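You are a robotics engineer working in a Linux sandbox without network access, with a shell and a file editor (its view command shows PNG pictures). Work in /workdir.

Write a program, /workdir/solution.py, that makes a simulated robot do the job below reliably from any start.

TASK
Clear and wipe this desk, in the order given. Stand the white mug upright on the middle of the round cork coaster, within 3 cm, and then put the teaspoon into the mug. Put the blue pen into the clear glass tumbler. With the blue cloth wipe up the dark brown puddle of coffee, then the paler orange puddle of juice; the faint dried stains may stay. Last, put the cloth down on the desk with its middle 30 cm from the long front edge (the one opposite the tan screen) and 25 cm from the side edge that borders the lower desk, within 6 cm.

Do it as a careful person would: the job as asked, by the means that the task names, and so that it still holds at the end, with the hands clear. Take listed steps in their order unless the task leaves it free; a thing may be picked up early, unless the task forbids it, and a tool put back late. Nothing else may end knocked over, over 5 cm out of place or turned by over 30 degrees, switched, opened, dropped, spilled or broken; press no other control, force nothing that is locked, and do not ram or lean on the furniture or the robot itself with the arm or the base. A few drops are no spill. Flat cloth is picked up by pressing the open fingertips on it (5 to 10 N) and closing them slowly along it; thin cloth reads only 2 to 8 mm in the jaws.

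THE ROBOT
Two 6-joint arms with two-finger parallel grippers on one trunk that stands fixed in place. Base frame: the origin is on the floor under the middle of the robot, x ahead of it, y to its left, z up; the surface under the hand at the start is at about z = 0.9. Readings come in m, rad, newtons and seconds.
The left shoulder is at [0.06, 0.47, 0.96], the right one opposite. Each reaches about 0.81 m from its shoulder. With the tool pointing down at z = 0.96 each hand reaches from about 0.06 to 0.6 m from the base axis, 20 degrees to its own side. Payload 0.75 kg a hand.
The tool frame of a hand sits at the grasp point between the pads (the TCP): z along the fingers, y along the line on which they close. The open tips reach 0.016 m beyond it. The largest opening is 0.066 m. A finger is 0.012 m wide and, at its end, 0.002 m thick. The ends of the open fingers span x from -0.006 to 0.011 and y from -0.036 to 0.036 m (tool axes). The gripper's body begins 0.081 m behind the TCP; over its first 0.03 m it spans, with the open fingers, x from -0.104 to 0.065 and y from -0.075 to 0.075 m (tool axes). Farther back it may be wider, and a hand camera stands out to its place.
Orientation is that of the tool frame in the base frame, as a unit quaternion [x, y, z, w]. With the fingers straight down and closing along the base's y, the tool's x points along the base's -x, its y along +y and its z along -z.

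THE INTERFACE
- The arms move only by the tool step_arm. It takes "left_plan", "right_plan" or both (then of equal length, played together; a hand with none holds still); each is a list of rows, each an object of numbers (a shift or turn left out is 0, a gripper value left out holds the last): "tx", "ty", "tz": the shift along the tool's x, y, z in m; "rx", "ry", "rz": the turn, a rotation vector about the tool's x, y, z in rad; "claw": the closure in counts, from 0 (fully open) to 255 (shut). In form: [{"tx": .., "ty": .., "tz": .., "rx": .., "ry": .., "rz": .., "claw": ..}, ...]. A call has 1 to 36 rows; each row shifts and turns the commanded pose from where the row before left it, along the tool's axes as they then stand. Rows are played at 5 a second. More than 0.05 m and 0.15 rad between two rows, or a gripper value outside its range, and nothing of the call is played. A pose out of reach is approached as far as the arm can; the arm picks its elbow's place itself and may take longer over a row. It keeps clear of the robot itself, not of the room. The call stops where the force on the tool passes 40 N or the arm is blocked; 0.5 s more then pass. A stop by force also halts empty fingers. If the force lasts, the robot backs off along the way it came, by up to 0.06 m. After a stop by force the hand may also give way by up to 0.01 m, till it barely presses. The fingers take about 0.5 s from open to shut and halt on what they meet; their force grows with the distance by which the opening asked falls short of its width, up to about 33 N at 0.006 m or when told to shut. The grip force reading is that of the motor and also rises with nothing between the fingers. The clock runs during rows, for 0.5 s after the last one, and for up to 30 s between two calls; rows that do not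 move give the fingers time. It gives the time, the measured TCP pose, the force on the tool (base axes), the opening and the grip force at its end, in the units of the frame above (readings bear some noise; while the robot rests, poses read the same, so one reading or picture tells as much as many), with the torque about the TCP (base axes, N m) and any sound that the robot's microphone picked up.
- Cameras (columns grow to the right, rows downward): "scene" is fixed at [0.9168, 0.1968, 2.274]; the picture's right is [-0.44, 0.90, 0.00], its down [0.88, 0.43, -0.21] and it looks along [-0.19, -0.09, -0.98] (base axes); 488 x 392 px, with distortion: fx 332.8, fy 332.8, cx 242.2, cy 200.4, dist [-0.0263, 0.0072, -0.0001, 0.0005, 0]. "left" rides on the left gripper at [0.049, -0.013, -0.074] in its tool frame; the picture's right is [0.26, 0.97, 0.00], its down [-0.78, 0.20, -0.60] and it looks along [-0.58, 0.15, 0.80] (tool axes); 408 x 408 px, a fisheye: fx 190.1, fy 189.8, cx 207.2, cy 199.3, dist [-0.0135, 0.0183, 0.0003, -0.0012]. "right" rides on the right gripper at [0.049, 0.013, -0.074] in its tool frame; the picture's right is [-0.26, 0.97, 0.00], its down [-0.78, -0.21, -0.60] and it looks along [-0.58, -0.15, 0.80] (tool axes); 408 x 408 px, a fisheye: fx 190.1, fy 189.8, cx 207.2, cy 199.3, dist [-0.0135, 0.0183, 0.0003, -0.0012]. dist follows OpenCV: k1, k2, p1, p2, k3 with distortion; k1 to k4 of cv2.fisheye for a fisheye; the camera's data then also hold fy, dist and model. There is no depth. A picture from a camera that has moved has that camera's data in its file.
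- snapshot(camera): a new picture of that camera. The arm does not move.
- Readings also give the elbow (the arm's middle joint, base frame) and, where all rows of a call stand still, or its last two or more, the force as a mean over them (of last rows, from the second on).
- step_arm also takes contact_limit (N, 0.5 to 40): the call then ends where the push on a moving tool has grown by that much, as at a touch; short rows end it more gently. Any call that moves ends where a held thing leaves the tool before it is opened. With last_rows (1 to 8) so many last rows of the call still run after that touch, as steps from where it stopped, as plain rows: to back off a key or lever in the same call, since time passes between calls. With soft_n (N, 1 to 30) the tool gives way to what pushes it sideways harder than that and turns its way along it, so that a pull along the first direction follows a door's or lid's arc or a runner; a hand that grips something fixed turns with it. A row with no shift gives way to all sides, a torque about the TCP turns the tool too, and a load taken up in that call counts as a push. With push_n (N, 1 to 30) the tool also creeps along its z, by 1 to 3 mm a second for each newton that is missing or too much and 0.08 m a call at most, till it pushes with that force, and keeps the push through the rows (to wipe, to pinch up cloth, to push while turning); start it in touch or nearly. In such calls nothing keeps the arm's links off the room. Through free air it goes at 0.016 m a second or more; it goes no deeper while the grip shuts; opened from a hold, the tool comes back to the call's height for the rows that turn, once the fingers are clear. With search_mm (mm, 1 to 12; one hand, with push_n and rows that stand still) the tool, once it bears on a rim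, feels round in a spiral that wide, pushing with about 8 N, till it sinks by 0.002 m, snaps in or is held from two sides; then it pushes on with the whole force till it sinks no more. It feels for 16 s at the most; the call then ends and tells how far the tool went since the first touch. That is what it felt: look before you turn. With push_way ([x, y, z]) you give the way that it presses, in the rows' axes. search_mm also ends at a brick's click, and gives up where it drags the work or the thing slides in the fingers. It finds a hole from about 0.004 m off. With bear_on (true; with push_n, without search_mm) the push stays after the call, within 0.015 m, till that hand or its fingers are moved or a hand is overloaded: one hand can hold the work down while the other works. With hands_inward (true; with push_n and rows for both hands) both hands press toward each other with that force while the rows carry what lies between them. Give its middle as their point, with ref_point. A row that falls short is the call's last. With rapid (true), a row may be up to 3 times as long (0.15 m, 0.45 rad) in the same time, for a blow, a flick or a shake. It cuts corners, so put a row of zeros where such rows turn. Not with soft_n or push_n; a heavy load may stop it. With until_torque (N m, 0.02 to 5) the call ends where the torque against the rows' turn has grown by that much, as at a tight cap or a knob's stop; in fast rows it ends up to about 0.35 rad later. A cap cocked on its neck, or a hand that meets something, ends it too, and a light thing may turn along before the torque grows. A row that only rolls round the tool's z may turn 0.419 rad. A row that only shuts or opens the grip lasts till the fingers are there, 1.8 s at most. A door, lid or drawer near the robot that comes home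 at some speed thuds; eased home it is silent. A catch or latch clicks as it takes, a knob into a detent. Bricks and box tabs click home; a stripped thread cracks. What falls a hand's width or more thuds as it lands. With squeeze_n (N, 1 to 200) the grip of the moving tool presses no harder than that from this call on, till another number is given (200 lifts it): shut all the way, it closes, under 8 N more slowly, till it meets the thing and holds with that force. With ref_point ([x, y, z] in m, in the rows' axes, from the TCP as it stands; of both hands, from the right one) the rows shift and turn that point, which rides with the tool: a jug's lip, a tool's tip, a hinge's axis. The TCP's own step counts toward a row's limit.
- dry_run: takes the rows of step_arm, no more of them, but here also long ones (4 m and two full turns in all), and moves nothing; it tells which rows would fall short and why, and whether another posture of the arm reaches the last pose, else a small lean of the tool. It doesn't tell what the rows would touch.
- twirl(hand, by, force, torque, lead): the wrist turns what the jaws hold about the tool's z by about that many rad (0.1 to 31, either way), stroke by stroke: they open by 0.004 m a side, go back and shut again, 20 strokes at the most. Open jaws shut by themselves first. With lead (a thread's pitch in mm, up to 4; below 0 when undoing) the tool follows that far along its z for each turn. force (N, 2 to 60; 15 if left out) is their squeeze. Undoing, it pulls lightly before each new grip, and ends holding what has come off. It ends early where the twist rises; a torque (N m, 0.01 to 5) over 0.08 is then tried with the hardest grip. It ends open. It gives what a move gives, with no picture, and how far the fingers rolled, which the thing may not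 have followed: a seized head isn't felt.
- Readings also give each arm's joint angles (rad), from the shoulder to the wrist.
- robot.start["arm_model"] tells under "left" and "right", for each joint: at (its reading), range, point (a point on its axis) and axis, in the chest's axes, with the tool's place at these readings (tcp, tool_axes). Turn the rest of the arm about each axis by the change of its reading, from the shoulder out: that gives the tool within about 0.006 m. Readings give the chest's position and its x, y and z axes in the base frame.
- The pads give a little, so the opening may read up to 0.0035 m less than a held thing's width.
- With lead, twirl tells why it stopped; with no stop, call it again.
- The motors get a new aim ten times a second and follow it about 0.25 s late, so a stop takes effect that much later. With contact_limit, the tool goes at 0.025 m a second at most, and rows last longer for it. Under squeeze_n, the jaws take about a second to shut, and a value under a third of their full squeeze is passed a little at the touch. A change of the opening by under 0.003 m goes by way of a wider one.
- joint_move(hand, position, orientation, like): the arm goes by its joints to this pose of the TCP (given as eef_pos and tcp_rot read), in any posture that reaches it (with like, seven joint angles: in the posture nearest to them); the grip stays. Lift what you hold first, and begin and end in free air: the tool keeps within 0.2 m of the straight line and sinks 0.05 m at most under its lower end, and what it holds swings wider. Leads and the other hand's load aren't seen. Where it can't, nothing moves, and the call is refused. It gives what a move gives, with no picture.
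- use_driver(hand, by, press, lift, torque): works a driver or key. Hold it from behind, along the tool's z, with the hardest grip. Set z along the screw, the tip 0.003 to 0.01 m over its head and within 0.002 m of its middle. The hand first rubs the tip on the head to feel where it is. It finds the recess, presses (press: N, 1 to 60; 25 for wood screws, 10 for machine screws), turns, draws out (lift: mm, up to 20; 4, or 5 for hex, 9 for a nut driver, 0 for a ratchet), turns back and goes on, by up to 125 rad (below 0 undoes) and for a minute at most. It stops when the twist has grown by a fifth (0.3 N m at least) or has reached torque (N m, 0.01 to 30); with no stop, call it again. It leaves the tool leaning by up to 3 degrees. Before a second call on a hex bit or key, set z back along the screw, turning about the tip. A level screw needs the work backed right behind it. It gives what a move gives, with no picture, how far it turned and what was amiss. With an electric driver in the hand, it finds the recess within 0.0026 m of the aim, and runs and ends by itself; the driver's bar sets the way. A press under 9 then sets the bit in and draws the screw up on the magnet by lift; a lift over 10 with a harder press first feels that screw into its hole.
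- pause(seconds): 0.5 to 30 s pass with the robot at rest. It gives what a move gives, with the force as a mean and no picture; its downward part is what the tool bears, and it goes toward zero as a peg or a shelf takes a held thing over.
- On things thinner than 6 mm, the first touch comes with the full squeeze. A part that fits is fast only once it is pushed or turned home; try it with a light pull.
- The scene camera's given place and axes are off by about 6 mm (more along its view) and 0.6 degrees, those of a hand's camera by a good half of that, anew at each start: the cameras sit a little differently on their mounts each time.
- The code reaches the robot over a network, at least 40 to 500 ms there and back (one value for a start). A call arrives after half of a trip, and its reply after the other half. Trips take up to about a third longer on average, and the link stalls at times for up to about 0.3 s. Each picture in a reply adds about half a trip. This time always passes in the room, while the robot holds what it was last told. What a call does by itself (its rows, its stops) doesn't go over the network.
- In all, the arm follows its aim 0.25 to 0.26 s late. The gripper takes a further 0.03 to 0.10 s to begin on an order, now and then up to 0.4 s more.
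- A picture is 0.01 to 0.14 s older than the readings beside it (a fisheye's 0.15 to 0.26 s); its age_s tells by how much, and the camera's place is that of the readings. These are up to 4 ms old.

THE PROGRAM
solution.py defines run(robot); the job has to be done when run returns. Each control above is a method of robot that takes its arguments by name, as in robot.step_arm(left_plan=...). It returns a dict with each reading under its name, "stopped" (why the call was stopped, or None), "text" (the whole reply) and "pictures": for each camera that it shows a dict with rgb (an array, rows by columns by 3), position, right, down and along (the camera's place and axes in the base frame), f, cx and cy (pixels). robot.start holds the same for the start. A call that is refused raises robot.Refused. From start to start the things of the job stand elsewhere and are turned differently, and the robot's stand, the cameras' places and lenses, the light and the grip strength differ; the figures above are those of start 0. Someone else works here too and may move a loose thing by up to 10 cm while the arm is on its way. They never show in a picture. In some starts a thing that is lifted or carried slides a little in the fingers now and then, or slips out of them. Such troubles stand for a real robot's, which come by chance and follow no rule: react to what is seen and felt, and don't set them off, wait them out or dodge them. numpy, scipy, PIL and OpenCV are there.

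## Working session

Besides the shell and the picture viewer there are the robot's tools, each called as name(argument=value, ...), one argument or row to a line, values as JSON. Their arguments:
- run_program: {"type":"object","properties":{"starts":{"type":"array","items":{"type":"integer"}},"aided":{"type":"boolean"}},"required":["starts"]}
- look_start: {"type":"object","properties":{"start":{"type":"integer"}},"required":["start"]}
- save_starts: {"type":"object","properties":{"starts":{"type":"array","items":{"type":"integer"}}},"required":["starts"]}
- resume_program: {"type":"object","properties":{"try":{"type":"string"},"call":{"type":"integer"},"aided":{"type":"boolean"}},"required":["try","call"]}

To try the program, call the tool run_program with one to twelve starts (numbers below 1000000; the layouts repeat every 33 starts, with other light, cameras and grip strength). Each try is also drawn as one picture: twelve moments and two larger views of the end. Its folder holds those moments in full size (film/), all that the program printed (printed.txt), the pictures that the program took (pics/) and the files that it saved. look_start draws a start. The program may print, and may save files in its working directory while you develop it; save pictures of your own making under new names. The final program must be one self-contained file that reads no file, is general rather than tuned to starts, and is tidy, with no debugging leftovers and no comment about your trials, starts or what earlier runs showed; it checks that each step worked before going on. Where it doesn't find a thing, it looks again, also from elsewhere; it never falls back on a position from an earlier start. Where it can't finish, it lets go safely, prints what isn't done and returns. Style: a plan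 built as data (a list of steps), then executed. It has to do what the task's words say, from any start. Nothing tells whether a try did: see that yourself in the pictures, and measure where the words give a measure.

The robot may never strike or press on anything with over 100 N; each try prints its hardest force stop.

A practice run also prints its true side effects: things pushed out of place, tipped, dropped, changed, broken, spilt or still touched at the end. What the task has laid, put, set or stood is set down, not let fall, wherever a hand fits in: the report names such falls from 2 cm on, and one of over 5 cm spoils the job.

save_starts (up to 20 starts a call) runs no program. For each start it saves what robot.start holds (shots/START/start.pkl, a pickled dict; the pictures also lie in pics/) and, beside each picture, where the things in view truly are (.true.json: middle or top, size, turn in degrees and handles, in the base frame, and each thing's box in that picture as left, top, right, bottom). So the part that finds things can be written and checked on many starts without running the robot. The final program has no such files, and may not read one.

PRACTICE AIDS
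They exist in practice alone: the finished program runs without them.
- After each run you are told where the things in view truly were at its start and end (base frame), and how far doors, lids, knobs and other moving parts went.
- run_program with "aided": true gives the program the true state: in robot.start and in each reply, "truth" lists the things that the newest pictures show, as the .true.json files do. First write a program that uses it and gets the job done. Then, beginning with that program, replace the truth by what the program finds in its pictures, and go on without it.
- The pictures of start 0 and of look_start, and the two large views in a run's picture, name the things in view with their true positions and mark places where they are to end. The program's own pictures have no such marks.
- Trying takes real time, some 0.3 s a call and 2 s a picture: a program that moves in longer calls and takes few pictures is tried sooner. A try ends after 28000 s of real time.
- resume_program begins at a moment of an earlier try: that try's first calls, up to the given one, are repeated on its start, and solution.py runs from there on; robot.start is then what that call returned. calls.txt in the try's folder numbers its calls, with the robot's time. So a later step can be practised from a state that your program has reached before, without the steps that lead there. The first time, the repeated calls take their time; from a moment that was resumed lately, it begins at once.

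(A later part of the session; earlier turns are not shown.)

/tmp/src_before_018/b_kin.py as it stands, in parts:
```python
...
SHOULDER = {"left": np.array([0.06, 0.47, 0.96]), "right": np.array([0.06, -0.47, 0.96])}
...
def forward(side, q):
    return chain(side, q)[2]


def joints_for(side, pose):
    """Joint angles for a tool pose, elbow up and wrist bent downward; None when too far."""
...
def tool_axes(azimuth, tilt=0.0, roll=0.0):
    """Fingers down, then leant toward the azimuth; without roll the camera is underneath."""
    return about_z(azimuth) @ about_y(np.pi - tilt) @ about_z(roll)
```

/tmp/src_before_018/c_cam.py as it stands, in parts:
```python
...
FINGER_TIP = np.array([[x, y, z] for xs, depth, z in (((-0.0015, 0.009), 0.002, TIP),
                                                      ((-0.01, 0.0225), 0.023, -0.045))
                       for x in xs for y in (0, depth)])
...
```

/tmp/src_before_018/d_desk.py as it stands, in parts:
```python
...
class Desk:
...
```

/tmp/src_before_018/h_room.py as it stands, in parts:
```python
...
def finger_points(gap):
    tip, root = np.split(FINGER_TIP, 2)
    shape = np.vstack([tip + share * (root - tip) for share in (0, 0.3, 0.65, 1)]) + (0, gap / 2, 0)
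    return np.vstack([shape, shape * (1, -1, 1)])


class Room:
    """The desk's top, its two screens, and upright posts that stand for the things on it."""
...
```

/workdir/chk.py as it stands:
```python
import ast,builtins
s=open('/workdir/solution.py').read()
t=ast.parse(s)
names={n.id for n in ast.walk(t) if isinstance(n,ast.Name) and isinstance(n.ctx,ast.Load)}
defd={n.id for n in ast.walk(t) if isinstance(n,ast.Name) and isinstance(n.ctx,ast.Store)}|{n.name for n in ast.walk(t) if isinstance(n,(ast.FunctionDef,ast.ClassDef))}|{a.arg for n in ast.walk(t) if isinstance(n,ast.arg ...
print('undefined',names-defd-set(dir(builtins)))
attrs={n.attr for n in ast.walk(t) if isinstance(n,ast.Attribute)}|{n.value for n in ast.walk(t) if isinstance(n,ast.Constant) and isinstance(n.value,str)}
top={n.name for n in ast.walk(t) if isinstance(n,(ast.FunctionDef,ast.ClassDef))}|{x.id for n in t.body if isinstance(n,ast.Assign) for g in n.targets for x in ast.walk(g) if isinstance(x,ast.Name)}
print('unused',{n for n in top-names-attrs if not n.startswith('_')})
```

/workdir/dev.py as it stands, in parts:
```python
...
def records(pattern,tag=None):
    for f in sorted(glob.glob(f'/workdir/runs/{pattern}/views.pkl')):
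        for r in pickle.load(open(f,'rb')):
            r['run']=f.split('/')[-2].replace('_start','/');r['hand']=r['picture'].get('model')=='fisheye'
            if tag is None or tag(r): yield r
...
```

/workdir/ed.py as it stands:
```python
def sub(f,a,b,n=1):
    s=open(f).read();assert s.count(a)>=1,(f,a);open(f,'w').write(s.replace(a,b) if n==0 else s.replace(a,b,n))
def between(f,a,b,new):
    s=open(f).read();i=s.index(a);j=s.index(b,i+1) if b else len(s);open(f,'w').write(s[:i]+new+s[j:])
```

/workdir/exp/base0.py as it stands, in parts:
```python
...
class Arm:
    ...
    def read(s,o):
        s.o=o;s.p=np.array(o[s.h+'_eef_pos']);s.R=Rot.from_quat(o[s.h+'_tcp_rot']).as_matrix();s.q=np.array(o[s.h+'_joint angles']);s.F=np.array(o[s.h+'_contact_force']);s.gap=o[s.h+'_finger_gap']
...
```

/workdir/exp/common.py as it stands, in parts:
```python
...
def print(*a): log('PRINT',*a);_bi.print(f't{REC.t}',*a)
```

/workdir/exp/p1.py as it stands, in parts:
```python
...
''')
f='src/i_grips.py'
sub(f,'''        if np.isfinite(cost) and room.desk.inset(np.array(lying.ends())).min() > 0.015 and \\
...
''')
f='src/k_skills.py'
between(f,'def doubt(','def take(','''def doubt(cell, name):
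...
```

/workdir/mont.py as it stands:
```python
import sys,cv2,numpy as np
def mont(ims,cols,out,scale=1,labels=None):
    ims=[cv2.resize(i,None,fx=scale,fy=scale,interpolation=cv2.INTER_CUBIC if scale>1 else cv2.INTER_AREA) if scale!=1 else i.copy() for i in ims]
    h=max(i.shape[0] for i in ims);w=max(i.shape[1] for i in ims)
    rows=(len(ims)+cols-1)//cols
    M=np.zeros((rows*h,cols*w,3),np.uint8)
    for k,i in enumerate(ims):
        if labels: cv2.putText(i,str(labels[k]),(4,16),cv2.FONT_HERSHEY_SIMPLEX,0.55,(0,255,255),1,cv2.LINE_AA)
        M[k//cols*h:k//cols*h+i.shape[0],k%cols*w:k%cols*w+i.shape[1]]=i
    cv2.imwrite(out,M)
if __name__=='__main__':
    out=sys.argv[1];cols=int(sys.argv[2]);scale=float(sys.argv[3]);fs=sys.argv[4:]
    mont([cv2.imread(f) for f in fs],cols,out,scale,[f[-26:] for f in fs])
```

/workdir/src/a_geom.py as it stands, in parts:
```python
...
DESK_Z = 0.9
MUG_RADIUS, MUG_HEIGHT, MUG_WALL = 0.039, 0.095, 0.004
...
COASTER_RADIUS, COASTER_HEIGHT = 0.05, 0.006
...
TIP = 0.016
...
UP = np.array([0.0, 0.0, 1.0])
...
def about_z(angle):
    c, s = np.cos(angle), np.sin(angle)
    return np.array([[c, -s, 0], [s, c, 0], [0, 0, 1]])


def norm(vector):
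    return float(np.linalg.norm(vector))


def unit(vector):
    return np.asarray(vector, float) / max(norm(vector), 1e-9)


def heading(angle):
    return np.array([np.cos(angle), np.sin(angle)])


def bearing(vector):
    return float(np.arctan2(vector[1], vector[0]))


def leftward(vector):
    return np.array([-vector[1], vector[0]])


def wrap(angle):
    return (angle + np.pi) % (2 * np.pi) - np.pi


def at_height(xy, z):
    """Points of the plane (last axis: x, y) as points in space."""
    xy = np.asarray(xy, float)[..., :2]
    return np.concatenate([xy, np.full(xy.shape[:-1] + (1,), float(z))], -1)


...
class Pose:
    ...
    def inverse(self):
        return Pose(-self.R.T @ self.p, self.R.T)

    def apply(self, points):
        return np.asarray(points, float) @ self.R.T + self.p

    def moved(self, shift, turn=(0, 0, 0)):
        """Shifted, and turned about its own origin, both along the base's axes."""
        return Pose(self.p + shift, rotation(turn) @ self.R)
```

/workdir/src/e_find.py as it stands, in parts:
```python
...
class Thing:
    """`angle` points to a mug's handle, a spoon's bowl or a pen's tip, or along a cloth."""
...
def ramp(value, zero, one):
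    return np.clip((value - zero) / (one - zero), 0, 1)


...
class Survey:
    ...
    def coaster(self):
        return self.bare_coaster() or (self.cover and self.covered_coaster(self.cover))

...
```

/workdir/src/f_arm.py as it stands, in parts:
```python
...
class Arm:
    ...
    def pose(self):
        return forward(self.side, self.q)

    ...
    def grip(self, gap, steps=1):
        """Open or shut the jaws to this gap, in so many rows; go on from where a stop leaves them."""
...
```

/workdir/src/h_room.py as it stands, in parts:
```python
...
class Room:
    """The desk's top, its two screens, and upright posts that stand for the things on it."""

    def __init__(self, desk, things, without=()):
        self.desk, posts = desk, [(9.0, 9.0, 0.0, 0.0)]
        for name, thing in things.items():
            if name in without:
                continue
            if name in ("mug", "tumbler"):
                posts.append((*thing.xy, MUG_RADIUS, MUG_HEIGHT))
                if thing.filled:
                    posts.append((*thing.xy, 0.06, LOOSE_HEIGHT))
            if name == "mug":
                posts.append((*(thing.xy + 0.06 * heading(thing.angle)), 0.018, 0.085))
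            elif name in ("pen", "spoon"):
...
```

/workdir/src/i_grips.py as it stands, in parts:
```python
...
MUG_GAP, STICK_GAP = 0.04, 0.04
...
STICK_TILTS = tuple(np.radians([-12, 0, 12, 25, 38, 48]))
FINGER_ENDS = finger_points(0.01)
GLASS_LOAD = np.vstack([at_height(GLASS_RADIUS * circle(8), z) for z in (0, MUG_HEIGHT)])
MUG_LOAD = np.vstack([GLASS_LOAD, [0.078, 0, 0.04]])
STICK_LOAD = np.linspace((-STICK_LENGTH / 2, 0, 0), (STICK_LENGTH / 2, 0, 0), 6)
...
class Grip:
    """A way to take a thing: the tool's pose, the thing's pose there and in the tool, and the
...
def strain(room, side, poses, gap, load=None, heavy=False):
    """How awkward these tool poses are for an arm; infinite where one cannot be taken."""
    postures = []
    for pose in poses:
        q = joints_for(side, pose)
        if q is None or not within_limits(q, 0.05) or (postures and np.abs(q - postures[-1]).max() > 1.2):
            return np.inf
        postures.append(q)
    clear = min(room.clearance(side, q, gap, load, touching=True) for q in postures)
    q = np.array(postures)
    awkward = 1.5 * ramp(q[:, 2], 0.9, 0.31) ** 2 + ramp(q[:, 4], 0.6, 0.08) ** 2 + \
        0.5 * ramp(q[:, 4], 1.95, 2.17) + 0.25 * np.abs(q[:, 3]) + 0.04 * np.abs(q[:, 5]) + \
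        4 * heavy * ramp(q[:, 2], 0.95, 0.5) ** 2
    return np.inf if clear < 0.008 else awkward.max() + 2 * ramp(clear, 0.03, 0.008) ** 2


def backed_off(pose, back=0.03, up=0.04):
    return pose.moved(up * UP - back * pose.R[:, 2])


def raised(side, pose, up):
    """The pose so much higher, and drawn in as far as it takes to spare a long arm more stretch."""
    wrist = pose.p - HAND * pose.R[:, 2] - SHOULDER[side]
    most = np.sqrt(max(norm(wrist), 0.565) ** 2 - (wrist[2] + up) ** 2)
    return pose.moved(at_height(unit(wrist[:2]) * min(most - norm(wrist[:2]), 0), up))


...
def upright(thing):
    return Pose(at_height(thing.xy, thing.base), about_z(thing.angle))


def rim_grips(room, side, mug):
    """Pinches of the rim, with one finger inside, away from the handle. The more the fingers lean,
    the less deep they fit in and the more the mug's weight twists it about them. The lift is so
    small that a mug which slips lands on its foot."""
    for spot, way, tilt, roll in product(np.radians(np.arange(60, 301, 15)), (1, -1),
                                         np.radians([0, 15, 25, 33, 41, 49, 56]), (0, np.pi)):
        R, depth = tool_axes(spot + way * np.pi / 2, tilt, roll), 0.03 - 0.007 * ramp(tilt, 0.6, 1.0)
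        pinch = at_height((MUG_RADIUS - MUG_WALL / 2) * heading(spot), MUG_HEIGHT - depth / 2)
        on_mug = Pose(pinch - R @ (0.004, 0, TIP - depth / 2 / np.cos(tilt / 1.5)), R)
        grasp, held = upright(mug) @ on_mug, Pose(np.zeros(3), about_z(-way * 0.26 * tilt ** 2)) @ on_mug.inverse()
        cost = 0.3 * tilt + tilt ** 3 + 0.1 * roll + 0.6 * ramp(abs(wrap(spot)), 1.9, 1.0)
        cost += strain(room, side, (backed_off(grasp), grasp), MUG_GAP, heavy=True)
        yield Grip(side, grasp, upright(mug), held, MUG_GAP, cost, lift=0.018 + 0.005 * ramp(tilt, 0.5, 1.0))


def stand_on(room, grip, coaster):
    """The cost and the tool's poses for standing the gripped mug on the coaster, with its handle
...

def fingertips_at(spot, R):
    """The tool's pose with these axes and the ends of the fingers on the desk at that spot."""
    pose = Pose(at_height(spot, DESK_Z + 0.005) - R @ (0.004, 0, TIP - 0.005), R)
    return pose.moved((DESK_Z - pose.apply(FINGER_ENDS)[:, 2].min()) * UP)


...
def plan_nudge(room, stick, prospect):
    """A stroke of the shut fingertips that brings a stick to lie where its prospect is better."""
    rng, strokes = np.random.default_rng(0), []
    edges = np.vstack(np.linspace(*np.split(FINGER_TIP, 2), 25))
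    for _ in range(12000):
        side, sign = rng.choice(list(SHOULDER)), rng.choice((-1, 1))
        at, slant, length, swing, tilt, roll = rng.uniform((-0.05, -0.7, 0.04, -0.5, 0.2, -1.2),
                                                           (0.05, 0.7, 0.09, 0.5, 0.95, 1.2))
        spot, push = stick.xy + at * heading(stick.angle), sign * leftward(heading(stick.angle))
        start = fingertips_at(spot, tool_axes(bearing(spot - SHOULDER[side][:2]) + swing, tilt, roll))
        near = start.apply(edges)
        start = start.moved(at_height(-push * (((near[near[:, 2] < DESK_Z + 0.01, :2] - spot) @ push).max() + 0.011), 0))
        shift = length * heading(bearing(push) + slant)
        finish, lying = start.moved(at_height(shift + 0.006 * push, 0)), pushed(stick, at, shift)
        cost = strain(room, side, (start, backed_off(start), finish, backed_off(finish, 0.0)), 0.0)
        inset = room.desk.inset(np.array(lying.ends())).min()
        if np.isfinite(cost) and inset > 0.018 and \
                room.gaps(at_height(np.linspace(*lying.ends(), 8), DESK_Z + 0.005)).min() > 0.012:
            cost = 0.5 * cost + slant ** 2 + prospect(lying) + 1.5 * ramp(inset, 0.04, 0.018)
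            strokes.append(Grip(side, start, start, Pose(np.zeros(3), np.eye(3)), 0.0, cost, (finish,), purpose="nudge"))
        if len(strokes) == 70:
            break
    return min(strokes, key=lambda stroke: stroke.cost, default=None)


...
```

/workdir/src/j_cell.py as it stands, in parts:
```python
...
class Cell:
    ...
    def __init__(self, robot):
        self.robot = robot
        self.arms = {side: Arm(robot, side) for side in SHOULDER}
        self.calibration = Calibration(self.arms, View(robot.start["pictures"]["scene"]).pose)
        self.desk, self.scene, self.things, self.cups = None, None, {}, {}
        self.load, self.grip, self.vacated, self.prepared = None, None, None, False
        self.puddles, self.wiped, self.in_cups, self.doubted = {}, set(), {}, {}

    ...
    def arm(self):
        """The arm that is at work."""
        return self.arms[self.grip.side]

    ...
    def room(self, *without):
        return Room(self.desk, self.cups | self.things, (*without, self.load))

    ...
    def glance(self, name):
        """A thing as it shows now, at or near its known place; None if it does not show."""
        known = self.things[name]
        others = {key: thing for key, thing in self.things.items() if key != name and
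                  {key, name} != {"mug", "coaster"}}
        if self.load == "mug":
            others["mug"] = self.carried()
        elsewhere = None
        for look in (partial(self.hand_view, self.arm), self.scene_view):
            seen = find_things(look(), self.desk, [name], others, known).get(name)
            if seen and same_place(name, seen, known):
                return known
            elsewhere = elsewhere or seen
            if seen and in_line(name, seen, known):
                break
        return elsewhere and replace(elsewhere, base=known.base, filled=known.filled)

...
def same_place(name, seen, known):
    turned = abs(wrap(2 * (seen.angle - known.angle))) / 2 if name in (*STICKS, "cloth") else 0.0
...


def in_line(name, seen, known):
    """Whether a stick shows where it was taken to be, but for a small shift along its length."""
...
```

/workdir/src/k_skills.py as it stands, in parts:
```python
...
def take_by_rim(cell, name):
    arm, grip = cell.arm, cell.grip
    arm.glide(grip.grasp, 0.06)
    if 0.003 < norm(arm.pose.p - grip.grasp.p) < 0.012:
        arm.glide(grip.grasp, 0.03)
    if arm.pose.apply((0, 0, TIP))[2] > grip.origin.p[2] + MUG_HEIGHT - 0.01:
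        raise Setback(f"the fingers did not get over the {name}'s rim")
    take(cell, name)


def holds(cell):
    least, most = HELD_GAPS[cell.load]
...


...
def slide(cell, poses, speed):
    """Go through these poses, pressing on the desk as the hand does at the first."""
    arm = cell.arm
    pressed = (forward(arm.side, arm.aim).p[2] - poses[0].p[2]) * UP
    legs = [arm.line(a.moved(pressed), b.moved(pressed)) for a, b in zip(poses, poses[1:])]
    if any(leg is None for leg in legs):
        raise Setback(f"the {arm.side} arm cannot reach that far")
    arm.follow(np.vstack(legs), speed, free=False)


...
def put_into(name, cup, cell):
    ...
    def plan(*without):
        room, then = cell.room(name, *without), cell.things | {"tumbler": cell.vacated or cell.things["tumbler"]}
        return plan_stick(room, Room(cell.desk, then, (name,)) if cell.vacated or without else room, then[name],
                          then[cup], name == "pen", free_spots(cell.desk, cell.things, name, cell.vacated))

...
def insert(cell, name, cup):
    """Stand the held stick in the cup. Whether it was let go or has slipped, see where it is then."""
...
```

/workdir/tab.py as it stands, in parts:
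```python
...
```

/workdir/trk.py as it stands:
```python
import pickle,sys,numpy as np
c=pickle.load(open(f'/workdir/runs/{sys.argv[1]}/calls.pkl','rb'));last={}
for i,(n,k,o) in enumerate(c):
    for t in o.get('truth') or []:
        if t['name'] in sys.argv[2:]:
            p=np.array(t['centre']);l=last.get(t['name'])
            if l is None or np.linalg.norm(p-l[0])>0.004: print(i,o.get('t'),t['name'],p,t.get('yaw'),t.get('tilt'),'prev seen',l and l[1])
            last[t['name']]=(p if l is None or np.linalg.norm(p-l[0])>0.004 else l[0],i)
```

```bash
cd /workdir && for r in 020_start66 020_start72; do echo == $r; grep -E "PLAN|stand_mug|held mug|GLANCE|PRINT|recover" runs/$r/log.txt | cut -c1-175 | head -36; done
```

```text
== 020_start66
PLAN mug insert right cost 0.78 tilt 41 [ 1.03  0.12  1.85 -0.34  0.5   0.49] -> [ 0.63  0.65  1.    0.15  0.79 -0.36] cpu 0.6
  #34 t81.0 w129 stand_mug/reach_for/travel right p [ 0.331 -0.075  1.045] err [ 2 -3 -2] F [ 1.1 -0.5  6.3] gap 0.0398
   GLANCE hand ['mug'] {'mug': (array([0, 0]), np.float64(0.41), -0.61)} true [-1 -1]
  #36 t83.6 w133 stand_mug/take_by_rim/glide right p [ 0.347 -0.06   0.985] err [ 4 -2  1] F [0.3 1.3 6.4] gap 0.0398
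  #37 t84.5 w134 stand_mug/take_by_rim/glide right p [ 0.341 -0.056  0.983] err [-2  2  0] F [1.7 1.3 6.1] gap 0.0398
  #38 t86.5 w138 stand_mug/take_by_rim/take right grip (0.0, 4) p [ 0.341 -0.055  0.984] gap 0.0106
  #39 t88.6 w143 stand_mug/take_by_rim/take/glide right p [ 0.343 -0.058  1.006] err [-1  0  2] F [  1.8   1.2 -12.2] gap 0.0063
       held mug off [10 13  0] {'centre': [0.39, -0.087, 0.969], 'yaw': -33.0, 'tilt': 14, 'foot_top_z': [0.912, 1.025]}
  #41 t91.1 w149 stand_mug/take_by_rim/take/check_hold/steady_mug/reach_first right p [ 0.343 -0.047  1.01 ] err [0 1 0] F [ -5.6 -14.1  -6.8] gap 0.0063
       held mug off [ 5 10  9] {'centre': [0.39, -0.079, 0.976], 'yaw': -32.0, 'tilt': 10, 'foot_top_z': [0.919, 1.032]}
  #43 t95.1 w159 stand_mug/bring_to/carry right p [ 0.453 -0.072  1.005] err [-2  0 -1] F [-13.9 -12.8  -7.3] gap 0.0063
       held mug off [-1  0  0] {'centre': [0.506, -0.091, 0.967], 'yaw': -11.0, 'tilt': 1, 'foot_top_z': [0.919, 1.016]}
   GLANCE hand ['coaster'] {'coaster': (array([4, 2]), np.float64(0.64), 0.0)} true [2 0]
  #46 t98.6 w168 stand_mug/bring_to/carry right p [ 0.496 -0.077  1.008] err [2 0 2] F [-17.5 -15.8  -9.4] gap 0.0063
       held mug off [-2  1 -1] {'centre': [0.541, -0.108, 0.968], 'yaw': -26.0, 'tilt': 1, 'foot_top_z': [0.92, 1.017]}
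   GLANCE hand ['coaster'] {} true [2 0]
   GLANCE scene ['coaster'] {'coaster': (array([-1,  0]), np.float64(0.58), 0.0)} true [2 0]
PRINT While trying to stand the mug on the coaster: the mug, as it is held, cannot be brought to the coaster
  #50 t103.2 w180 come_to_rest/recover/set_down/carry right p [ 0.344 -0.057  1.007] err [1 0 1] F [ 5.3  7.7 -6.1] gap 0.0047
       held mug off [6 3 4] {'centre': [0.387, -0.096, 0.972], 'yaw': -36.0, 'tilt': 5, 'foot_top_z': [0.918, 1.025]}
  #52 t105.0 w184 come_to_rest/recover/set_down/lower/glide right p [ 0.344 -0.057  1.   ] err [0 0 3] F [1.2 1.  2.9] gap 0.0047
       held mug off [ 1  1 -2] {'centre': [0.386, -0.097, 0.965], 'yaw': -36.0, 'tilt': 5, 'foot_top_z': [0.912, 1.019]}
  #53 t106.6 w186 come_to_rest/recover/set_down/lower/touch/glide right p [ 0.343 -0.056  0.987] err [-1  1  2] F [-1.3 -1.   4.5] gap 0.0045
       held mug off [ 1  2 -2] {'centre': [0.386, -0.095, 0.953], 'yaw': -35.0, 'tilt': 6, 'foot_top_z': [0.898, 1.007]}
  #54 t107.5 w189 come_to_rest/recover/set_down/lower/touch/glide right p [ 0.343 -0.055  0.986] err [-1  2  4] F [ 0.4  3.6 10.1] gap 0.0045
       held mug off [ 1  1 -1] {'centre': [0.386, -0.095, 0.953], 'yaw': -35.0, 'tilt': 6, 'foot_top_z': [0.898, 1.007]}
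  #56 t110.4 w192 come_to_rest/recover/set_down/let_go right grip (0.04, 4) p [ 0.343 -0.056  0.982] gap 0.0401
  #57 t112.5 w194 come_to_rest/recover/set_down/let_go/withdraw/reach_first right p [ 0.331 -0.062  1.045] err [-1  1 -4] F [ 1.  -0.3 -8.4] gap 0.0401
  #58 t114.5 w197 come_to_rest/recover/set_down/let_go/withdraw/reach_first right p [ 0.318 -0.069  1.101] err [-1  0 -1] F [ 1.3  1.7 -8.3] gap 0.0401
PLAN mug insert right cost 0.78 tilt 41 [ 1.    0.11  1.85 -0.19  0.47  0.27] -> [ 0.61  0.64  1.    0.24  0.81 -0.5 ] cpu 0.7
  #61 t124.0 w209 stand_mug/reach_for/travel right p [ 0.332 -0.071  1.048] err [1 2 2] F [1.8 0.9 5.7] gap 0.0401
   GLANCE hand ['mug'] {'mug': (array([1, 1]), np.float64(0.37), -0.52)} true [-1 -1]
  #63 t126.7 w214 stand_mug/take_by_rim/glide right p [ 0.346 -0.06   0.983] err [ 2 -2 -1] F [0.  1.2 6.6] gap 0.0401
  #64 t127.5 w215 stand_mug/take_by_rim/glide right p [ 0.345 -0.057  0.986] err [2 0 2] F [ -5.1 -10.7  -4. ] gap 0.0401
  #65 t129.6 w218 stand_mug/take_by_rim/take right grip (0.0, 4) p [ 0.346 -0.056  0.988] gap 0.008
  #66 t131.7 w221 stand_mug/take_by_rim/take/glide right p [ 0.345 -0.059  1.005] err [ 1 -1  1] F [  1.9   1.4 -12.4] gap 0.0062
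== 020_start72
PLAN mug insert right cost 0.51 tilt 33 [ 1.06  0.23  1.64 -0.01  0.7   0.02] -> [ 0.65  0.61  1.01  0.26  1.   -0.57] cpu 0.5
  #34 t77.1 w117 stand_mug/reach_for/travel right p [ 0.31  -0.029  1.047] err [1 0 0] F [-0.2 -1.3  5.4] gap 0.0399
   GLANCE hand ['mug'] {'mug': (array([0, 0]), np.float64(0.42), -0.61)} true [-6 -7]
  #36 t79.7 w123 stand_mug/take_by_rim/glide right p [ 0.315 -0.014  0.983] err [-3  1  1] F [-0.1  2.1  6.4] gap 0.0399
  #37 t80.6 w124 stand_mug/take_by_rim/glide right p [ 0.317 -0.015  0.982] err [0 0 0] F [0.3 1.4 5.2] gap 0.0399
  #38 t83.1 w127 stand_mug/take_by_rim/take right grip (0.0, 4) p [ 0.319 -0.016  0.981] gap 0.0075
  #39 t84.7 w130 stand_mug/take_by_rim/take/glide right p [ 0.319 -0.016  1.001] err [ 2 -1  0] F [  0.9   1.4 -11.6] gap 0.0071
       held mug off [-1  1  1] {'centre': [0.362, -0.051, 0.967], 'yaw': -37.0, 'tilt': 3, 'foot_top_z': [0.917, 1.018]}
  #41 t88.0 w137 stand_mug/bring_to/carry right p [ 0.426 -0.042  1.003] err [0 1 2] F [-12.4 -13.2  -7.2] gap 0.0058
       held mug off [-1 -1 -4] {'centre': [0.468, -0.078, 0.964], 'yaw': -41.0, 'tilt': 9, 'foot_top_z': [0.909, 1.019]}
   GLANCE hand ['coaster'] {'coaster': (array([3, 1]), np.float64(0.58), 0.0)} true [-4 -8]
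PRINT While trying to stand the mug on the coaster: the mug, as it is held, cannot be brought to the coaster
  #44 t90.1 w143 come_to_rest/recover/withdraw/reach_first right p [ 0.426 -0.043  1.006] err [ 0  0 -2] F [-11.1 -13.1  -7.9] gap 0.0058
       held mug off [-5 -6 -1] {'centre': [0.468, -0.078, 0.968], 'yaw': -42.0, 'tilt': 9, 'foot_top_z': [0.913, 1.023]}
  #45 t92.5 w147 come_to_rest/recover/set_down/carry right p [ 0.318 -0.013  1.003] err [-1  1  1] F [ -8.9 -17.1  -8.4] gap 0.0058
       held mug off [-3 -5  0] {'centre': [0.357, -0.054, 0.966], 'yaw': -43.0, 'tilt': 2, 'foot_top_z': [0.916, 1.015]}
  #47 t94.3 w152 come_to_rest/recover/set_down/lower/glide right p [ 0.319 -0.014  0.997] err [-1  0  2] F [0.2 0.6 4.2] gap 0.0058
       held mug off [-4 -5  0] {'centre': [0.357, -0.054, 0.96], 'yaw': -43.0, 'tilt': 2, 'foot_top_z': [0.91, 1.009]}
  #48 t95.9 w155 come_to_rest/recover/set_down/lower/touch/glide right p [ 0.32  -0.013  0.985] err [0 2 1] F [0.1 1.4 6.6] gap 0.0058
       held mug off [-6 -5  0] {'centre': [0.357, -0.053, 0.948], 'yaw': -43.0, 'tilt': 2, 'foot_top_z': [0.9, 0.997]}
  #49 t96.8 w156 come_to_rest/recover/set_down/lower/touch/glide right p [ 0.32  -0.013  0.985] err [0 2 4] F [1.  3.7 9.5] gap 0.0056
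       held mug off [-6 -5  0] {'centre': [0.357, -0.053, 0.948], 'yaw': -43.0, 'tilt': 2, 'foot_top_z': [0.9, 0.997]}
  #51 t99.9 w159 come_to_rest/recover/set_down/let_go right grip (0.04, 4) p [ 0.319 -0.013  0.98 ] gap 0.0395
  #52 t101.9 w162 come_to_rest/recover/set_down/let_go/withdraw/reach_first right p [ 0.315 -0.02   1.043] err [ 1  1 -5] F [ 1.3  0.9 -7.2] gap 0.0395
  #53 t103.9 w164 come_to_rest/recover/set_down/let_go/withdraw/reach_first right p [ 0.311 -0.026  1.099] err [ 1  0 -3] F [ -8.7 -18.  -11. ] gap 0.0395
PLAN mug insert right cost 0.51 tilt 33 [ 1.06  0.24  1.63 -0.01  0.7   0.01] -> [ 0.65  0.61  1.01  0.26  1.   -0.57] cpu 0.5
  #56 t112.5 w177 stand_mug/reach_for/travel right p [ 0.31  -0.027  1.046] err [-1  0 -1] F [2.  1.1 6.6] gap 0.0395
   GLANCE hand ['mug'] {'mug': (array([ -6, -51]), np.float64(0.57), -0.61)} true [-14 -86]
   GLANCE scene ['mug'] {'mug': (array([ -3, -79]), np.float64(0.23), -0.87)} true [-14 -86]
PRINT While trying to stand the mug on the coaster: the mug does not show where it was
  #59 t115.1 w184 come_to_rest/recover/let_go right grip (0.04, 4) p [ 0.31  -0.028  1.046] gap 0.0395
  #60 t117.1 w186 come_to_rest/recover/let_go/withdraw/reach_first right p [ 0.302 -0.042  1.107] err [ 0  0 -4] F [ 1.8  1.  -7.1] gap 0.0395
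  #61 t119.2 w188 come_to_rest/recover/let_go/withdraw/reach_first right p [ 0.294 -0.055  1.162] err [0 0 0] F [ 0.7  0.2 -7.6] gap 0.0395
PLAN mug insert right cost 0.54 tilt 33 [ 0.96  0.02  1.92  0.08  0.63 -0.14] -> [ 0.65  0.61  1.01  0.26  1.   -0.57] cpu 0.6
  #64 t127.2 w201 stand_mug/reach_for/travel right p [ 0.305 -0.108  1.046] err [ 1 -2 -1] F [0.4 0.2 6.5] gap 0.0395
   GLANCE hand ['mug'] {'mug': (array([-1, -2]), np.float64(0.52), -0.61)} true [-7 -7]
```

```bash
cd /workdir && grep -E "PLAN|PRINT|take .*grip|GLANCE.*spoon" runs/020_start67/log.txt | cut -c1-175; python trk.py 020_start67 teaspoon tumbler
```

```text
PLAN mug insert right cost 0.27 tilt 25 [ 1.01  0.25  1.56 -0.03  0.89  0.06] -> [ 0.66  0.5   1.15  0.14  1.07 -0.39] cpu 0.5
  #38 t74.6 w131 stand_mug/take_by_rim/take right grip (0.0, 4) p [ 0.334 -0.042  0.978] gap 0.0069
PLANNED spoon relay right cost 2.29 tilt 38 [ 0.97  0.67  1.17 -0.55  0.82  0.95] -> [ 0.75  0.39  1.66  0.66  0.64 -1.1 ]
   GLANCE hand ['spoon'] {'spoon': (array([0, 3]), np.float32(0.73), -2.43)} true [ 1 -2]
  #76 t118.3 w219 put_into/take right grip (0.0, 4) p [ 0.474 -0.003  0.92 ] gap 0.0001
PRINT While trying to put the teaspoon into the mug: the spoon is not in the hand
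PLANNED spoon nudge left cost 7.07 tilt 45 [ 0.72  0.92  0.77  0.54  0.83 -1.81] -> [ 0.73  0.54  1.46  0.77  0.58 -2.1 ]
   GLANCE hand ['spoon'] {'spoon': (array([17, 20]), np.float32(0.67), -2.35)} true [ 0 -4]
PLAN spoon nudge left cost 6.99 tilt 41 [ 0.86  0.92  0.74 -0.09  0.76  1.15] -> [ 0.93  0.63  1.28 -0.22  0.53  1.32] cpu 3.1
   GLANCE hand ['spoon'] {'spoon': (array([-10, -11]), np.float32(0.67), -2.34)} true [-17 -23]
PLAN spoon nudge left cost 6.92 tilt 41 [0.81 0.93 0.71 0.05 0.78 0.24] -> [0.84 0.63 1.27 0.04 0.52 0.27] cpu 3.3
   GLANCE hand ['spoon'] {'spoon': (array([-9, -6]), np.float32(0.7), -2.3)} true [ -7 -12]
PLANNED spoon insert left cost 2.12 tilt 25 [0.79 0.84 0.79 0.24 1.14 2.55] -> [ 1.01  0.77  0.95 -1.26  0.39  1.34]
   GLANCE hand ['spoon'] {'spoon': (array([2, 0]), np.float32(0.86), -1.8)} true [ 3 -3]
  #131 t192.9 w367 put_into/take left grip (0.0, 4) p [ 0.479 -0.012  0.915] gap 0.0
PRINT While trying to put the teaspoon into the mug: the spoon is not in the hand
PLANNED spoon insert left cost 1.06 tilt 25 [ 0.82  0.76  0.94  0.26  1.09 -0.66] -> [0.79 0.79 0.95 1.29 0.39 1.77]
   GLANCE hand ['spoon'] {'spoon': (array([  4, -11]), np.float32(0.86), -1.29)} true [  5 -16]
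PLAN spoon insert left cost 1.06 tilt 25 [ 0.85  0.78  0.91  0.21  1.07 -0.5 ] -> [ 1.01  0.79  0.95 -1.29  0.39 -1.77] cpu 0.4
   GLANCE hand ['spoon'] {'spoon': (array([ 1, -3]), np.float32(0.81), -1.29)} true [ 1 -5]
  #158 t224.2 w431 put_into/take left grip (0.0, 4) p [ 0.449 -0.025  0.916] gap 0.0084
PLAN tumbler insert left cost 2.26 tilt 49 [ 0.69  0.31  1.64 -0.36  0.36  0.44] -> [ 0.3   0.73  0.93  0.28  0.66 -0.56] cpu 0.6
  #180 t273.8 w526 put_into/shift_tumbler/take_by_rim/take left grip (0.0, 4) p [0.519 0.124 0.983] gap 0.0085
PLANNED pen nudge left cost 6.59 tilt 40 [ 0.56  1.03  0.52 -0.01  0.91 -0.57] -> [ 0.56  0.62  1.28 -0.02  0.55 -0.56]
PLAN pen nudge left cost 6.45 tilt 43 [ 0.54  0.93  0.71 -0.1   0.76  0.99] -> [ 0.55  0.62  1.3  -0.16  0.49  1.07] cpu 1.9
PLANNED pen relay left cost 1.97 tilt 38 [ 0.51  0.85  0.84  0.27  0.83 -0.45] -> [ 0.93  0.75  1.04 -0.62  1.01  1.17]
PLAN pen relay left cost 1.87 tilt 38 [ 0.46  0.84  0.87  0.43  0.9  -0.75] -> [ 0.93  0.75  1.04 -0.62  1.01  1.17] cpu 1.3
  #305 t399.9 w818 put_into/take left grip (0.0, 4) p [0.628 0.115 0.916] gap 0.008
PLAN tumbler insert left cost 1.46 tilt 49 [ 0.29  0.77  0.85  0.27  0.69 -0.36] -> [ 0.69  0.31  1.64 -0.36  0.36  0.25] cpu 0.1
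  #322 t432.1 w893 put_into/shift_tumbler/take_by_rim/take left grip (0.0, 4) p [0.72  0.233 0.987] gap 0.0061
PLANNED pen insert left cost 0.92 tilt 38 [ 0.93  0.72  1.08 -0.62  0.99  1.17] -> [ 0.69  0.24  1.62 -0.67  0.51 -2.29]
  #350 t469.0 w982 put_into/take left grip (0.0, 4) p [0.508 0.045 0.916] gap 0.0076
PLAN cloth insert right cost 0.42 tilt 0 [ 0.44  0.03  1.99  0.    1.12 -0.15] -> [ 0.43  0.43  1.41 -0.    1.3   0.08] cpu 0.2
  #375 t516.5 w1269 wipe/hold_cloth/take right grip (0.0, 10) p [ 0.367 -0.323  0.926] gap 0.0166
PRINT The desk is cleared and wiped.
0 0.0 teaspoon [ 0.48  -0.005  0.907] -140.0 0 prev seen None
0 0.0 tumbler [0.536 0.154 0.946] -136.0 0 prev seen None
72 113.3 teaspoon [ 0.489 -0.078  0.907] -134.0 18 prev seen 71
109 164.8 teaspoon [ 0.47  -0.068  0.907] -104.0 13 prev seen 108
131 192.9 teaspoon [ 0.479 -0.068  0.907] -90.0 1 prev seen 130
132 195.7 teaspoon [ 0.462 -0.075  0.907] -76.0 0 prev seen 131
159 226.7 teaspoon [ 0.46  -0.062  0.976] -75.0 2 prev seen 158
160 234.1 teaspoon [ 0.463 -0.079  1.106] -30.0 101 prev seen 159
163 236.8 teaspoon [ 0.511 -0.111  1.085] -27.0 100 prev seen 162
166 240.3 teaspoon [ 0.525 -0.123  0.995] -31.0 100 prev seen 165
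167 241.8 teaspoon [ 0.526 -0.122  0.984] -31.0 101 prev seen 166
171 246.7 teaspoon [ 0.513 -0.111  0.977] -35.0 116 prev seen 170
180 273.8 tumbler [0.531 0.155 0.946] -126.0 0 prev seen 179
181 276.1 tumbler [0.542 0.154 0.96 ] -137.0 5 prev seen 180
182 279.5 tumbler [0.729 0.263 0.961] -138.0 6 prev seen 181
184 281.8 tumbler [0.733 0.262 0.953] -138.0 6 prev seen 183
186 283.3 tumbler [0.734 0.262 0.949] -138.0 6 prev seen 185
322 432.1 tumbler [0.738 0.262 0.947] -145.0 1 prev seen 321
323 434.4 tumbler [0.738 0.264 0.955] -153.0 6 prev seen 322
324 438.0 tumbler [0.546 0.152 0.954] -155.0 4 prev seen 323
326 440.3 tumbler [0.544 0.152 0.948] -155.0 4 prev seen 325
```

```bash
cd /workdir && cat > exp/t66.py <<'E'
exec(open('/workdir/dev.py').read())
for run in ('020_start66','020_start72'):
  for r in list(records(run,lambda r:r['load']=='mug'))[:8]:
    D=Desk(**r['desk']);T={k:Thing(**t) for k,t in r['things'].items()}
    side,hp,hR,gp,gR=r['grip'];held=Pose(hp,hR);tool=forward(side,r['arms'][side][0]);m=tool@held
    g=Grip(side,Pose(gp,gR),Pose(np.zeros(3),about_z(-0.78)),held,0.04,0,lift=0.019)
    c,P=stand_on(Room(D,T),g,T['coaster'])
    t=r['truth']['mug']
    print(r['call'],r['tag'][-30:],'est up',m.R[:,2].round(2),'true tilt',t.get('tilt'),'tool z in mug',held.inverse().R[:,2].round(2),'cost',round(c,2),joints_for(side,P[1]))
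E
python exp/t66.py
```

```text
40 heck_hold/steady_mug/hand_view est up [ 0.01 -0.01  1.  ] true tilt 14 tool z in mug [ 0.    0.66 -0.75] cost 0.05 [ 0.6257  0.6477  0.9984  0.152   0.7925 -0.3653]
42 heck_hold/steady_mug/hand_view est up [-0.   -0.01  1.  ] true tilt 10 tool z in mug [ 0.08  0.59 -0.8 ] cost 0.42 [ 0.6046  0.6369  0.964   0.2255  0.9405 -0.6292]
44 heck_hold/steady_mug/hand_view est up [-0.    0.01  1.  ] true tilt 1 tool z in mug [ 0.1   0.43 -0.9 ] cost 5.89 [ 0.6308  0.7654  0.6834  0.0917  1.2437 -0.4161]
45 _mug/bring_to/glance/hand_view est up [-0.    0.01  1.  ] true tilt 1 tool z in mug [ 0.1   0.43 -0.9 ] cost 5.94 [ 0.6299  0.7675  0.6798  0.0938  1.2466 -0.4242]
47 heck_hold/steady_mug/hand_view est up [ 0. -0.  1.] true tilt 1 tool z in mug [ 0.1   0.43 -0.9 ] cost 5.94 [ 0.6299  0.7675  0.6798  0.0938  1.2466 -0.4242]
48 _mug/bring_to/glance/hand_view est up [ 0.   -0.01  1.  ] true tilt 1 tool z in mug [ 0.09  0.43 -0.9 ] cost inf None
49 mug/bring_to/glance/scene_view est up [ 0.   -0.01  1.  ] true tilt 1 tool z in mug [ 0.09  0.43 -0.9 ] cost inf None
51 heck_hold/steady_mug/hand_view est up [ 0. -0.  1.] true tilt 5 tool z in mug [ 0.09  0.43 -0.9 ] cost inf None
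40 heck_hold/steady_mug/hand_view est up [0.01 0.   1.  ] true tilt 4 tool z in mug [-0.14  0.53 -0.84] cost 0.15 [ 0.6446  0.6143  1.0068  0.2599  0.9986 -0.577 ]
42 heck_hold/steady_mug/hand_view est up [-0. -0.  1.] true tilt 9 tool z in mug [-0.09  0.47 -0.88] cost 0.72 [ 0.6673  0.6338  0.9461  0.1634  1.0894 -0.3859]
43 _mug/bring_to/glance/hand_view est up [-0.1  -0.16  0.98] true tilt 9 tool z in mug [-0.04  0.3  -0.95] cost inf None
46 heck_hold/steady_mug/hand_view est up [-0.   -0.01  1.  ] true tilt 2 tool z in mug [-0.04  0.3  -0.95] cost inf None
69 heck_hold/steady_mug/hand_view est up [0. 0. 1.] true tilt 2 tool z in mug [-0.14  0.53 -0.84] cost 0.15 [ 0.6446  0.6143  1.0068  0.2599  0.9986 -0.577 ]
71 heck_hold/steady_mug/hand_view est up [-0. -0.  1.] true tilt 1 tool z in mug [-0.11  0.48 -0.87] cost 0.51 [ 0.6561  0.6242  0.9701  0.2023  1.0652 -0.4359]
72 _mug/bring_to/glance/hand_view est up [-0.01 -0.01  1.  ] true tilt 1 tool z in mug [-0.12  0.47 -0.87] cost 0.68 [ 0.6542  0.6349  0.9503  0.2052  1.0865 -0.4466]
73 mug/bring_to/glance/scene_view est up [-0.01 -0.01  1.  ] true tilt 1 tool z in mug [-0.12  0.47 -0.87] cost 0.68 [ 0.6542  0.6349  0.9503  0.2052  1.0865 -0.4466]
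```

```bash
cd /workdir && cat > exp/p2.py <<'E'
import sys;sys.path.insert(0,'/workdir')
from ed import *
f='src/i_grips.py'
between(f,'def rim_grips(','def fingertips_at(','''@cache
def rim_pinch(tilt, roll):
    """The tool's pose on a rim that runs along x through the origin. The part of the fingers that
    is below the rim is centred there, and no longer than fits the curve of the wall."""
    R = tool_axes(0.0, tilt, roll)
    edges = FINGER_EDGES @ R.T
    for rim in edges[:, 2].min() + np.arange(0.031, 0.01, -0.0005):
        below = edges[edges[:, 2] < rim, 0]
        if np.ptp(below) < 0.05:
            break
    return Pose(-np.array([(below.min() + below.max()) / 2, 0.0, rim]), R)


def rim_grips(room, side, mug):
    """Pinches of the rim, with one finger inside, away from the handle. The lift is so small that
    a mug which slips lands on its foot."""
    for spot, way, tilt, roll in product(np.radians(np.arange(60, 301, 15)), (1, -1),
                                         np.radians([0, 15, 25, 33, 41, 49, 56]), (0, np.pi)):
        on_mug = Pose(at_height((MUG_RADIUS - MUG_WALL / 2) * heading(spot), MUG_HEIGHT),
                      about_z(spot + way * np.pi / 2)) @ rim_pinch(tilt, roll)
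        grasp = upright(mug) @ on_mug
        cost = 0.3 * tilt + tilt ** 3 + 0.1 * roll + 0.6 * ramp(abs(wrap(spot)), 1.9, 1.0)
        cost += strain(room, side, (backed_off(grasp), grasp), MUG_GAP, heavy=True)
        yield Grip(side, grasp, upright(mug), on_mug.inverse(), MUG_GAP, cost, lift=0.018 + 0.005 * ramp(tilt, 0.5, 1.0))


def stand_on(room, grip, coaster):
    """The cost and the tool's poses for standing the gripped mug on the coaster, with its handle
    out of the cloth's way. Where the arm is too short for that, the mug comes down leaning a little."""
    best, now = (np.inf, ()), bearing(grip.origin.R[:, 0])
    inward = unit(SHOULDER[grip.side][:2] - coaster.xy)
    for lean, turn, short in product((0, 0.1, 0.2), np.radians(np.arange(-75, 76, 15)), (0, 0.006, 0.012)):
        handle = heading(now + turn)
        mug = Thing(coaster.xy - 0.005 * handle + short * inward, now + turn, base=DESK_Z + COASTER_HEIGHT)
        cost = 10 * lean + 0.2 * abs(turn) + 4000 * short ** 2 + \\
            ramp(norm(mug.xy + 0.07 * handle - room.desk.cloth_place), 0.12, 0.04)
        if cost < best[0]:
            down = upright(mug).moved(MUG_RADIUS * lean * UP, at_height(lean * leftward(inward), 0)) @ grip.held.inverse()
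            poses = (raised(grip.side, down, grip.lift - COASTER_HEIGHT), down)
            cost += strain(room, grip.side, (backed_off(down), *poses), MUG_GAP, grip.held.apply(MUG_LOAD), heavy=True)
            best = min(best, (cost, poses), key=lambda option: option[0])
    return best


''')
sub(f,'''FINGER_ENDS = finger_points(0.01)
''','''FINGER_ENDS = finger_points(0.01)
FINGER_EDGES = np.vstack(np.linspace(*np.split(FINGER_TIP, 2), 61))
''')
sub(f,'''    edges = np.vstack(np.linspace(*np.split(FINGER_TIP, 2), 25))
''','')
sub(f,'start.apply(edges)','start.apply(FINGER_EDGES)')
sub(f,'''    return np.inf if clear < 0.008 else awkward.max() + 2 * ramp(clear, 0.03, 0.008) ** 2
''','''    failed = sum(norm(pose.p - miss.p) < 0.02 and norm(pose.R - miss.R) < 0.12 for pose in poses for miss in room.misses)
    return np.inf if clear < 0.008 else awkward.max() + 2 * ramp(clear, 0.03, 0.008) ** 2 + 0.5 * failed
''')
f='src/h_room.py'
sub(f,'''    """The desk's top, its two screens, and upright posts that stand for the things on it."""

    def __init__(self, desk, things, without=()):
        self.desk, posts = desk, [(9.0, 9.0, 0.0, 0.0)]
''','''    """The desk's top, its two screens, and upright posts that stand for the things on it.
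    `misses` are the tool's poses at which a grip has failed."""

    def __init__(self, desk, things, without=(), misses=()):
        self.desk, self.misses, posts = desk, misses, [(9.0, 9.0, 0.0, 0.0)]
''')
f='src/j_cell.py'
sub(f,"Room(self.desk, self.cups | self.things, (*without, self.load))","Room(self.desk, self.cups | self.things, (*without, self.load), self.misses)")
sub(f,"self.puddles, self.wiped, self.in_cups, self.doubted = {}, set(), {}, {}","self.puddles, self.wiped, self.in_cups, self.doubted, self.misses = {}, set(), {}, {}, []")
sub(f,'''            if seen and same_place(name, seen, known):
                return known
''','''            if seen and (same_place(name, seen, known) or in_line(name, seen, known) and seen.score < known.score - 0.05):
                return known
''')
f='src/k_skills.py'
sub(f,'Room(cell.desk, then, (name,))','Room(cell.desk, then, (name,), cell.misses)')
sub(f,'''    if arm.pose.apply((0, 0, TIP))[2] > grip.origin.p[2] + MUG_HEIGHT - 0.01:
''','''    if arm.pose.p[2] > grip.grasp.p[2] + 0.011:
''')
sub(f,'''    arm = cell.arm
    if cell.load and holds(cell):
''','''    arm = cell.arm
    if norm(arm.pose.p - cell.grip.grasp.p) < 0.04:
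        cell.misses.append(cell.grip.grasp)
    if cell.load and holds(cell):
''')
E
python exp/p2.py && python mk.py && python chk.py && python exp/t66.py | cut -c1-170 | head -12; cat > exp/t67.py <<'E'
exec(open('/workdir/dev.py').read())
for t in (0,15,25,33,41,49,56):
  for roll in (0,np.pi):
    P=rim_pinch(np.radians(t),roll);e=P.apply(FINGER_EDGES);b=e[e[:,2]<0]
    print(t,round(roll),P.p.round(4),'depth',e[:,2].min().round(4),'span',np.ptp(b[:,0]).round(3))
E
python exp/t67.py; grep -n "def moved" -A3 src/a_geom.py; grep -n "def norm" -A8 src/a_geom.py; cat exp/feas.py | head -30
```

```text
undefined set()
unused {'run'}
40 heck_hold/steady_mug/hand_view est up [ 0.01 -0.01  1.  ] true tilt 14 tool z in mug [ 0.    0.66 -0.75] cost 0.05 [ 0.6257  0.6477  0.9984  0.152   0.7925 -0.3653]
42 heck_hold/steady_mug/hand_view est up [-0.   -0.01  1.  ] true tilt 10 tool z in mug [ 0.08  0.59 -0.8 ] cost 0.42 [ 0.6046  0.6369  0.964   0.2255  0.9405 -0.6292]
44 heck_hold/steady_mug/hand_view est up [-0.    0.01  1.  ] true tilt 1 tool z in mug [ 0.1   0.43 -0.9 ] cost 1.81 [ 0.6321  0.648   0.9194  0.0971  1.0261 -0.4375]
45 _mug/bring_to/glance/hand_view est up [-0.    0.01  1.  ] true tilt 1 tool z in mug [ 0.1   0.43 -0.9 ] cost 1.84 [ 0.6312  0.6496  0.9167  0.0995  1.0286 -0.4462]
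47 heck_hold/steady_mug/hand_view est up [ 0. -0.  1.] true tilt 1 tool z in mug [ 0.1   0.43 -0.9 ] cost 1.84 [ 0.6312  0.6496  0.9167  0.0995  1.0286 -0.4462]
48 _mug/bring_to/glance/hand_view est up [ 0.   -0.01  1.  ] true tilt 1 tool z in mug [ 0.09  0.43 -0.9 ] cost 1.97 [ 0.6303  0.657   0.9042  0.1006  1.0411 -0.4576]
49 mug/bring_to/glance/scene_view est up [ 0.   -0.01  1.  ] true tilt 1 tool z in mug [ 0.09  0.43 -0.9 ] cost 1.97 [ 0.6303  0.657   0.9042  0.1006  1.0411 -0.4576]
51 heck_hold/steady_mug/hand_view est up [ 0. -0.  1.] true tilt 5 tool z in mug [ 0.09  0.43 -0.9 ] cost 1.97 [ 0.6303  0.657   0.9042  0.1006  1.0411 -0.4576]
40 heck_hold/steady_mug/hand_view est up [0.01 0.   1.  ] true tilt 4 tool z in mug [-0.14  0.53 -0.84] cost 0.15 [ 0.6446  0.6143  1.0068  0.2599  0.9986 -0.577 ]
42 heck_hold/steady_mug/hand_view est up [-0. -0.  1.] true tilt 9 tool z in mug [-0.09  0.47 -0.88] cost 0.72 [ 0.6673  0.6338  0.9461  0.1634  1.0894 -0.3859]
43 _mug/bring_to/glance/hand_view est up [-0.1  -0.16  0.98] true tilt 9 tool z in mug [-0.04  0.3  -0.95] cost 2.09 [ 0.6938  0.5734  1.0332  0.0756  1.0365 -0.3251]
46 heck_hold/steady_mug/hand_view est up [-0.   -0.01  1.  ] true tilt 2 tool z in mug [-0.04  0.3  -0.95] cost 2.09 [ 0.6938  0.5734  1.0332  0.0756  1.0365 -0.3251]
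0 0 [ 0.005 -0.    -0.015] depth -0.031 span 0.022
0 3 [-0.005 -0.    -0.015] depth -0.031 span 0.022
15 0 [ 0.0074 -0.     -0.0132] depth -0.031 span 0.026
15 3 [-0.0014 -0.     -0.0152] depth -0.031 span 0.023
25 0 [ 0.0084 -0.     -0.0127] depth -0.031 span 0.033
25 3 [-0.0004 -0.     -0.0159] depth -0.031 span 0.029
33 0 [ 0.01   -0.     -0.0127] depth -0.031 span 0.04
33 3 [ 0.0013 -0.     -0.0168] depth -0.031 span 0.035
41 0 [ 0.0133 -0.     -0.013 ] depth -0.031 span 0.05
41 3 [ 0.0041 -0.     -0.0179] depth -0.031 span 0.043
49 0 [ 0.0119 -0.     -0.0062] depth -0.0235 span 0.05
49 3 [ 0.007  -0.     -0.0169] depth -0.0285 span 0.05
56 0 [ 0.0106 -0.     -0.0011] depth -0.0175 span 0.049
56 3 [ 0.0063 -0.     -0.0113] depth -0.0215 span 0.049
110:    def moved(self, shift, turn=(0, 0, 0)):
111-        """Shifted, and turned about its own origin, both along the base's axes."""
112-        return Pose(self.p + shift, rotation(turn) @ self.R)
113-
56:def norm(vector):
57-    return float(np.linalg.norm(vector))
58-
59-
60-def unit(vector):
61-    return np.asarray(vector, float) / max(norm(vector), 1e-9)
62-
63-
64-def heading(angle):
exec(open('/workdir/dev.py').read())
def true_things(s):
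    T=truth(s);F={}
    for k,n in (('mug','mug'),('coaster','coaster'),('spoon','teaspoon'),('pen','pen'),('tumbler','tumbler')):
        a=np.radians(T[n]['yaw']);F[k]=Thing(np.array(T[n]['centre'][:2])-(0.019*heading(a) if k=='mug' else 0),a)
    c=np.array(T['blue microfibre cloth']['corners'])[:,:2]
    F['cloth']=Thing(c.mean(0),0,1,np.vstack([np.linspace(c[i],c[(i+1)%4],40) for i in range(4)]))
    c,u,n=true_desk(s)
    return Desk(c,u,True),F
def desc(g):
    if g is None: return 'NONE'
    z=g.grasp.R[:,2];q=joints_for(g.side,g.grasp);q2=joints_for(g.side,g.delivery[-1])
    return f"{g.side[0]} c{g.cost:.1f} t{np.degrees(np.arccos(-z[2])):.0f}"

def d2(g):
    z=g.grasp.R[:,2];return f"{g.side[0]} c{g.cost:.1f} t{np.degrees(np.arccos(-z[2])):.0f}"
if __name__=='__main__':
  for s in map(int,sys.argv[1:]) if sys.argv[1:] else range(33):
    D,F=true_things(s);t=time.time();o=f'{s:2d}'
    F['mug']=Thing(F['coaster'].xy,F['mug'].angle-0.2)
    for k,cup in (('spoon','mug'),('pen','tumbler')):
        room=Room(D,F,(k,));o+=f' | {k}'
        for _ in range(5):
            t=time.time()
            g,direct=plan_stick(room,F[k],F[cup],k=='pen',free_spots(D,F,k))
            if direct=='insert': o+=f' {desc(g)}';break
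            if direct=='nudge':
                o+=f' NUDGE {d2(g)} {g.info} {time.time()-t:.0f}s ->';F[k]=g.lying;continue
            L=g.delivery[-1]@g.held;sk=np.degrees(wrap(bearing((g.grasp@g.held).R[:,0])-F[k].angle));F[k]=Thing(L.p[:2],bearing(L.R[:,0]))
            o+=f' RELAY {d2(g)} skew {sk:.0f} {time.time()-t:.0f}s ->'
```

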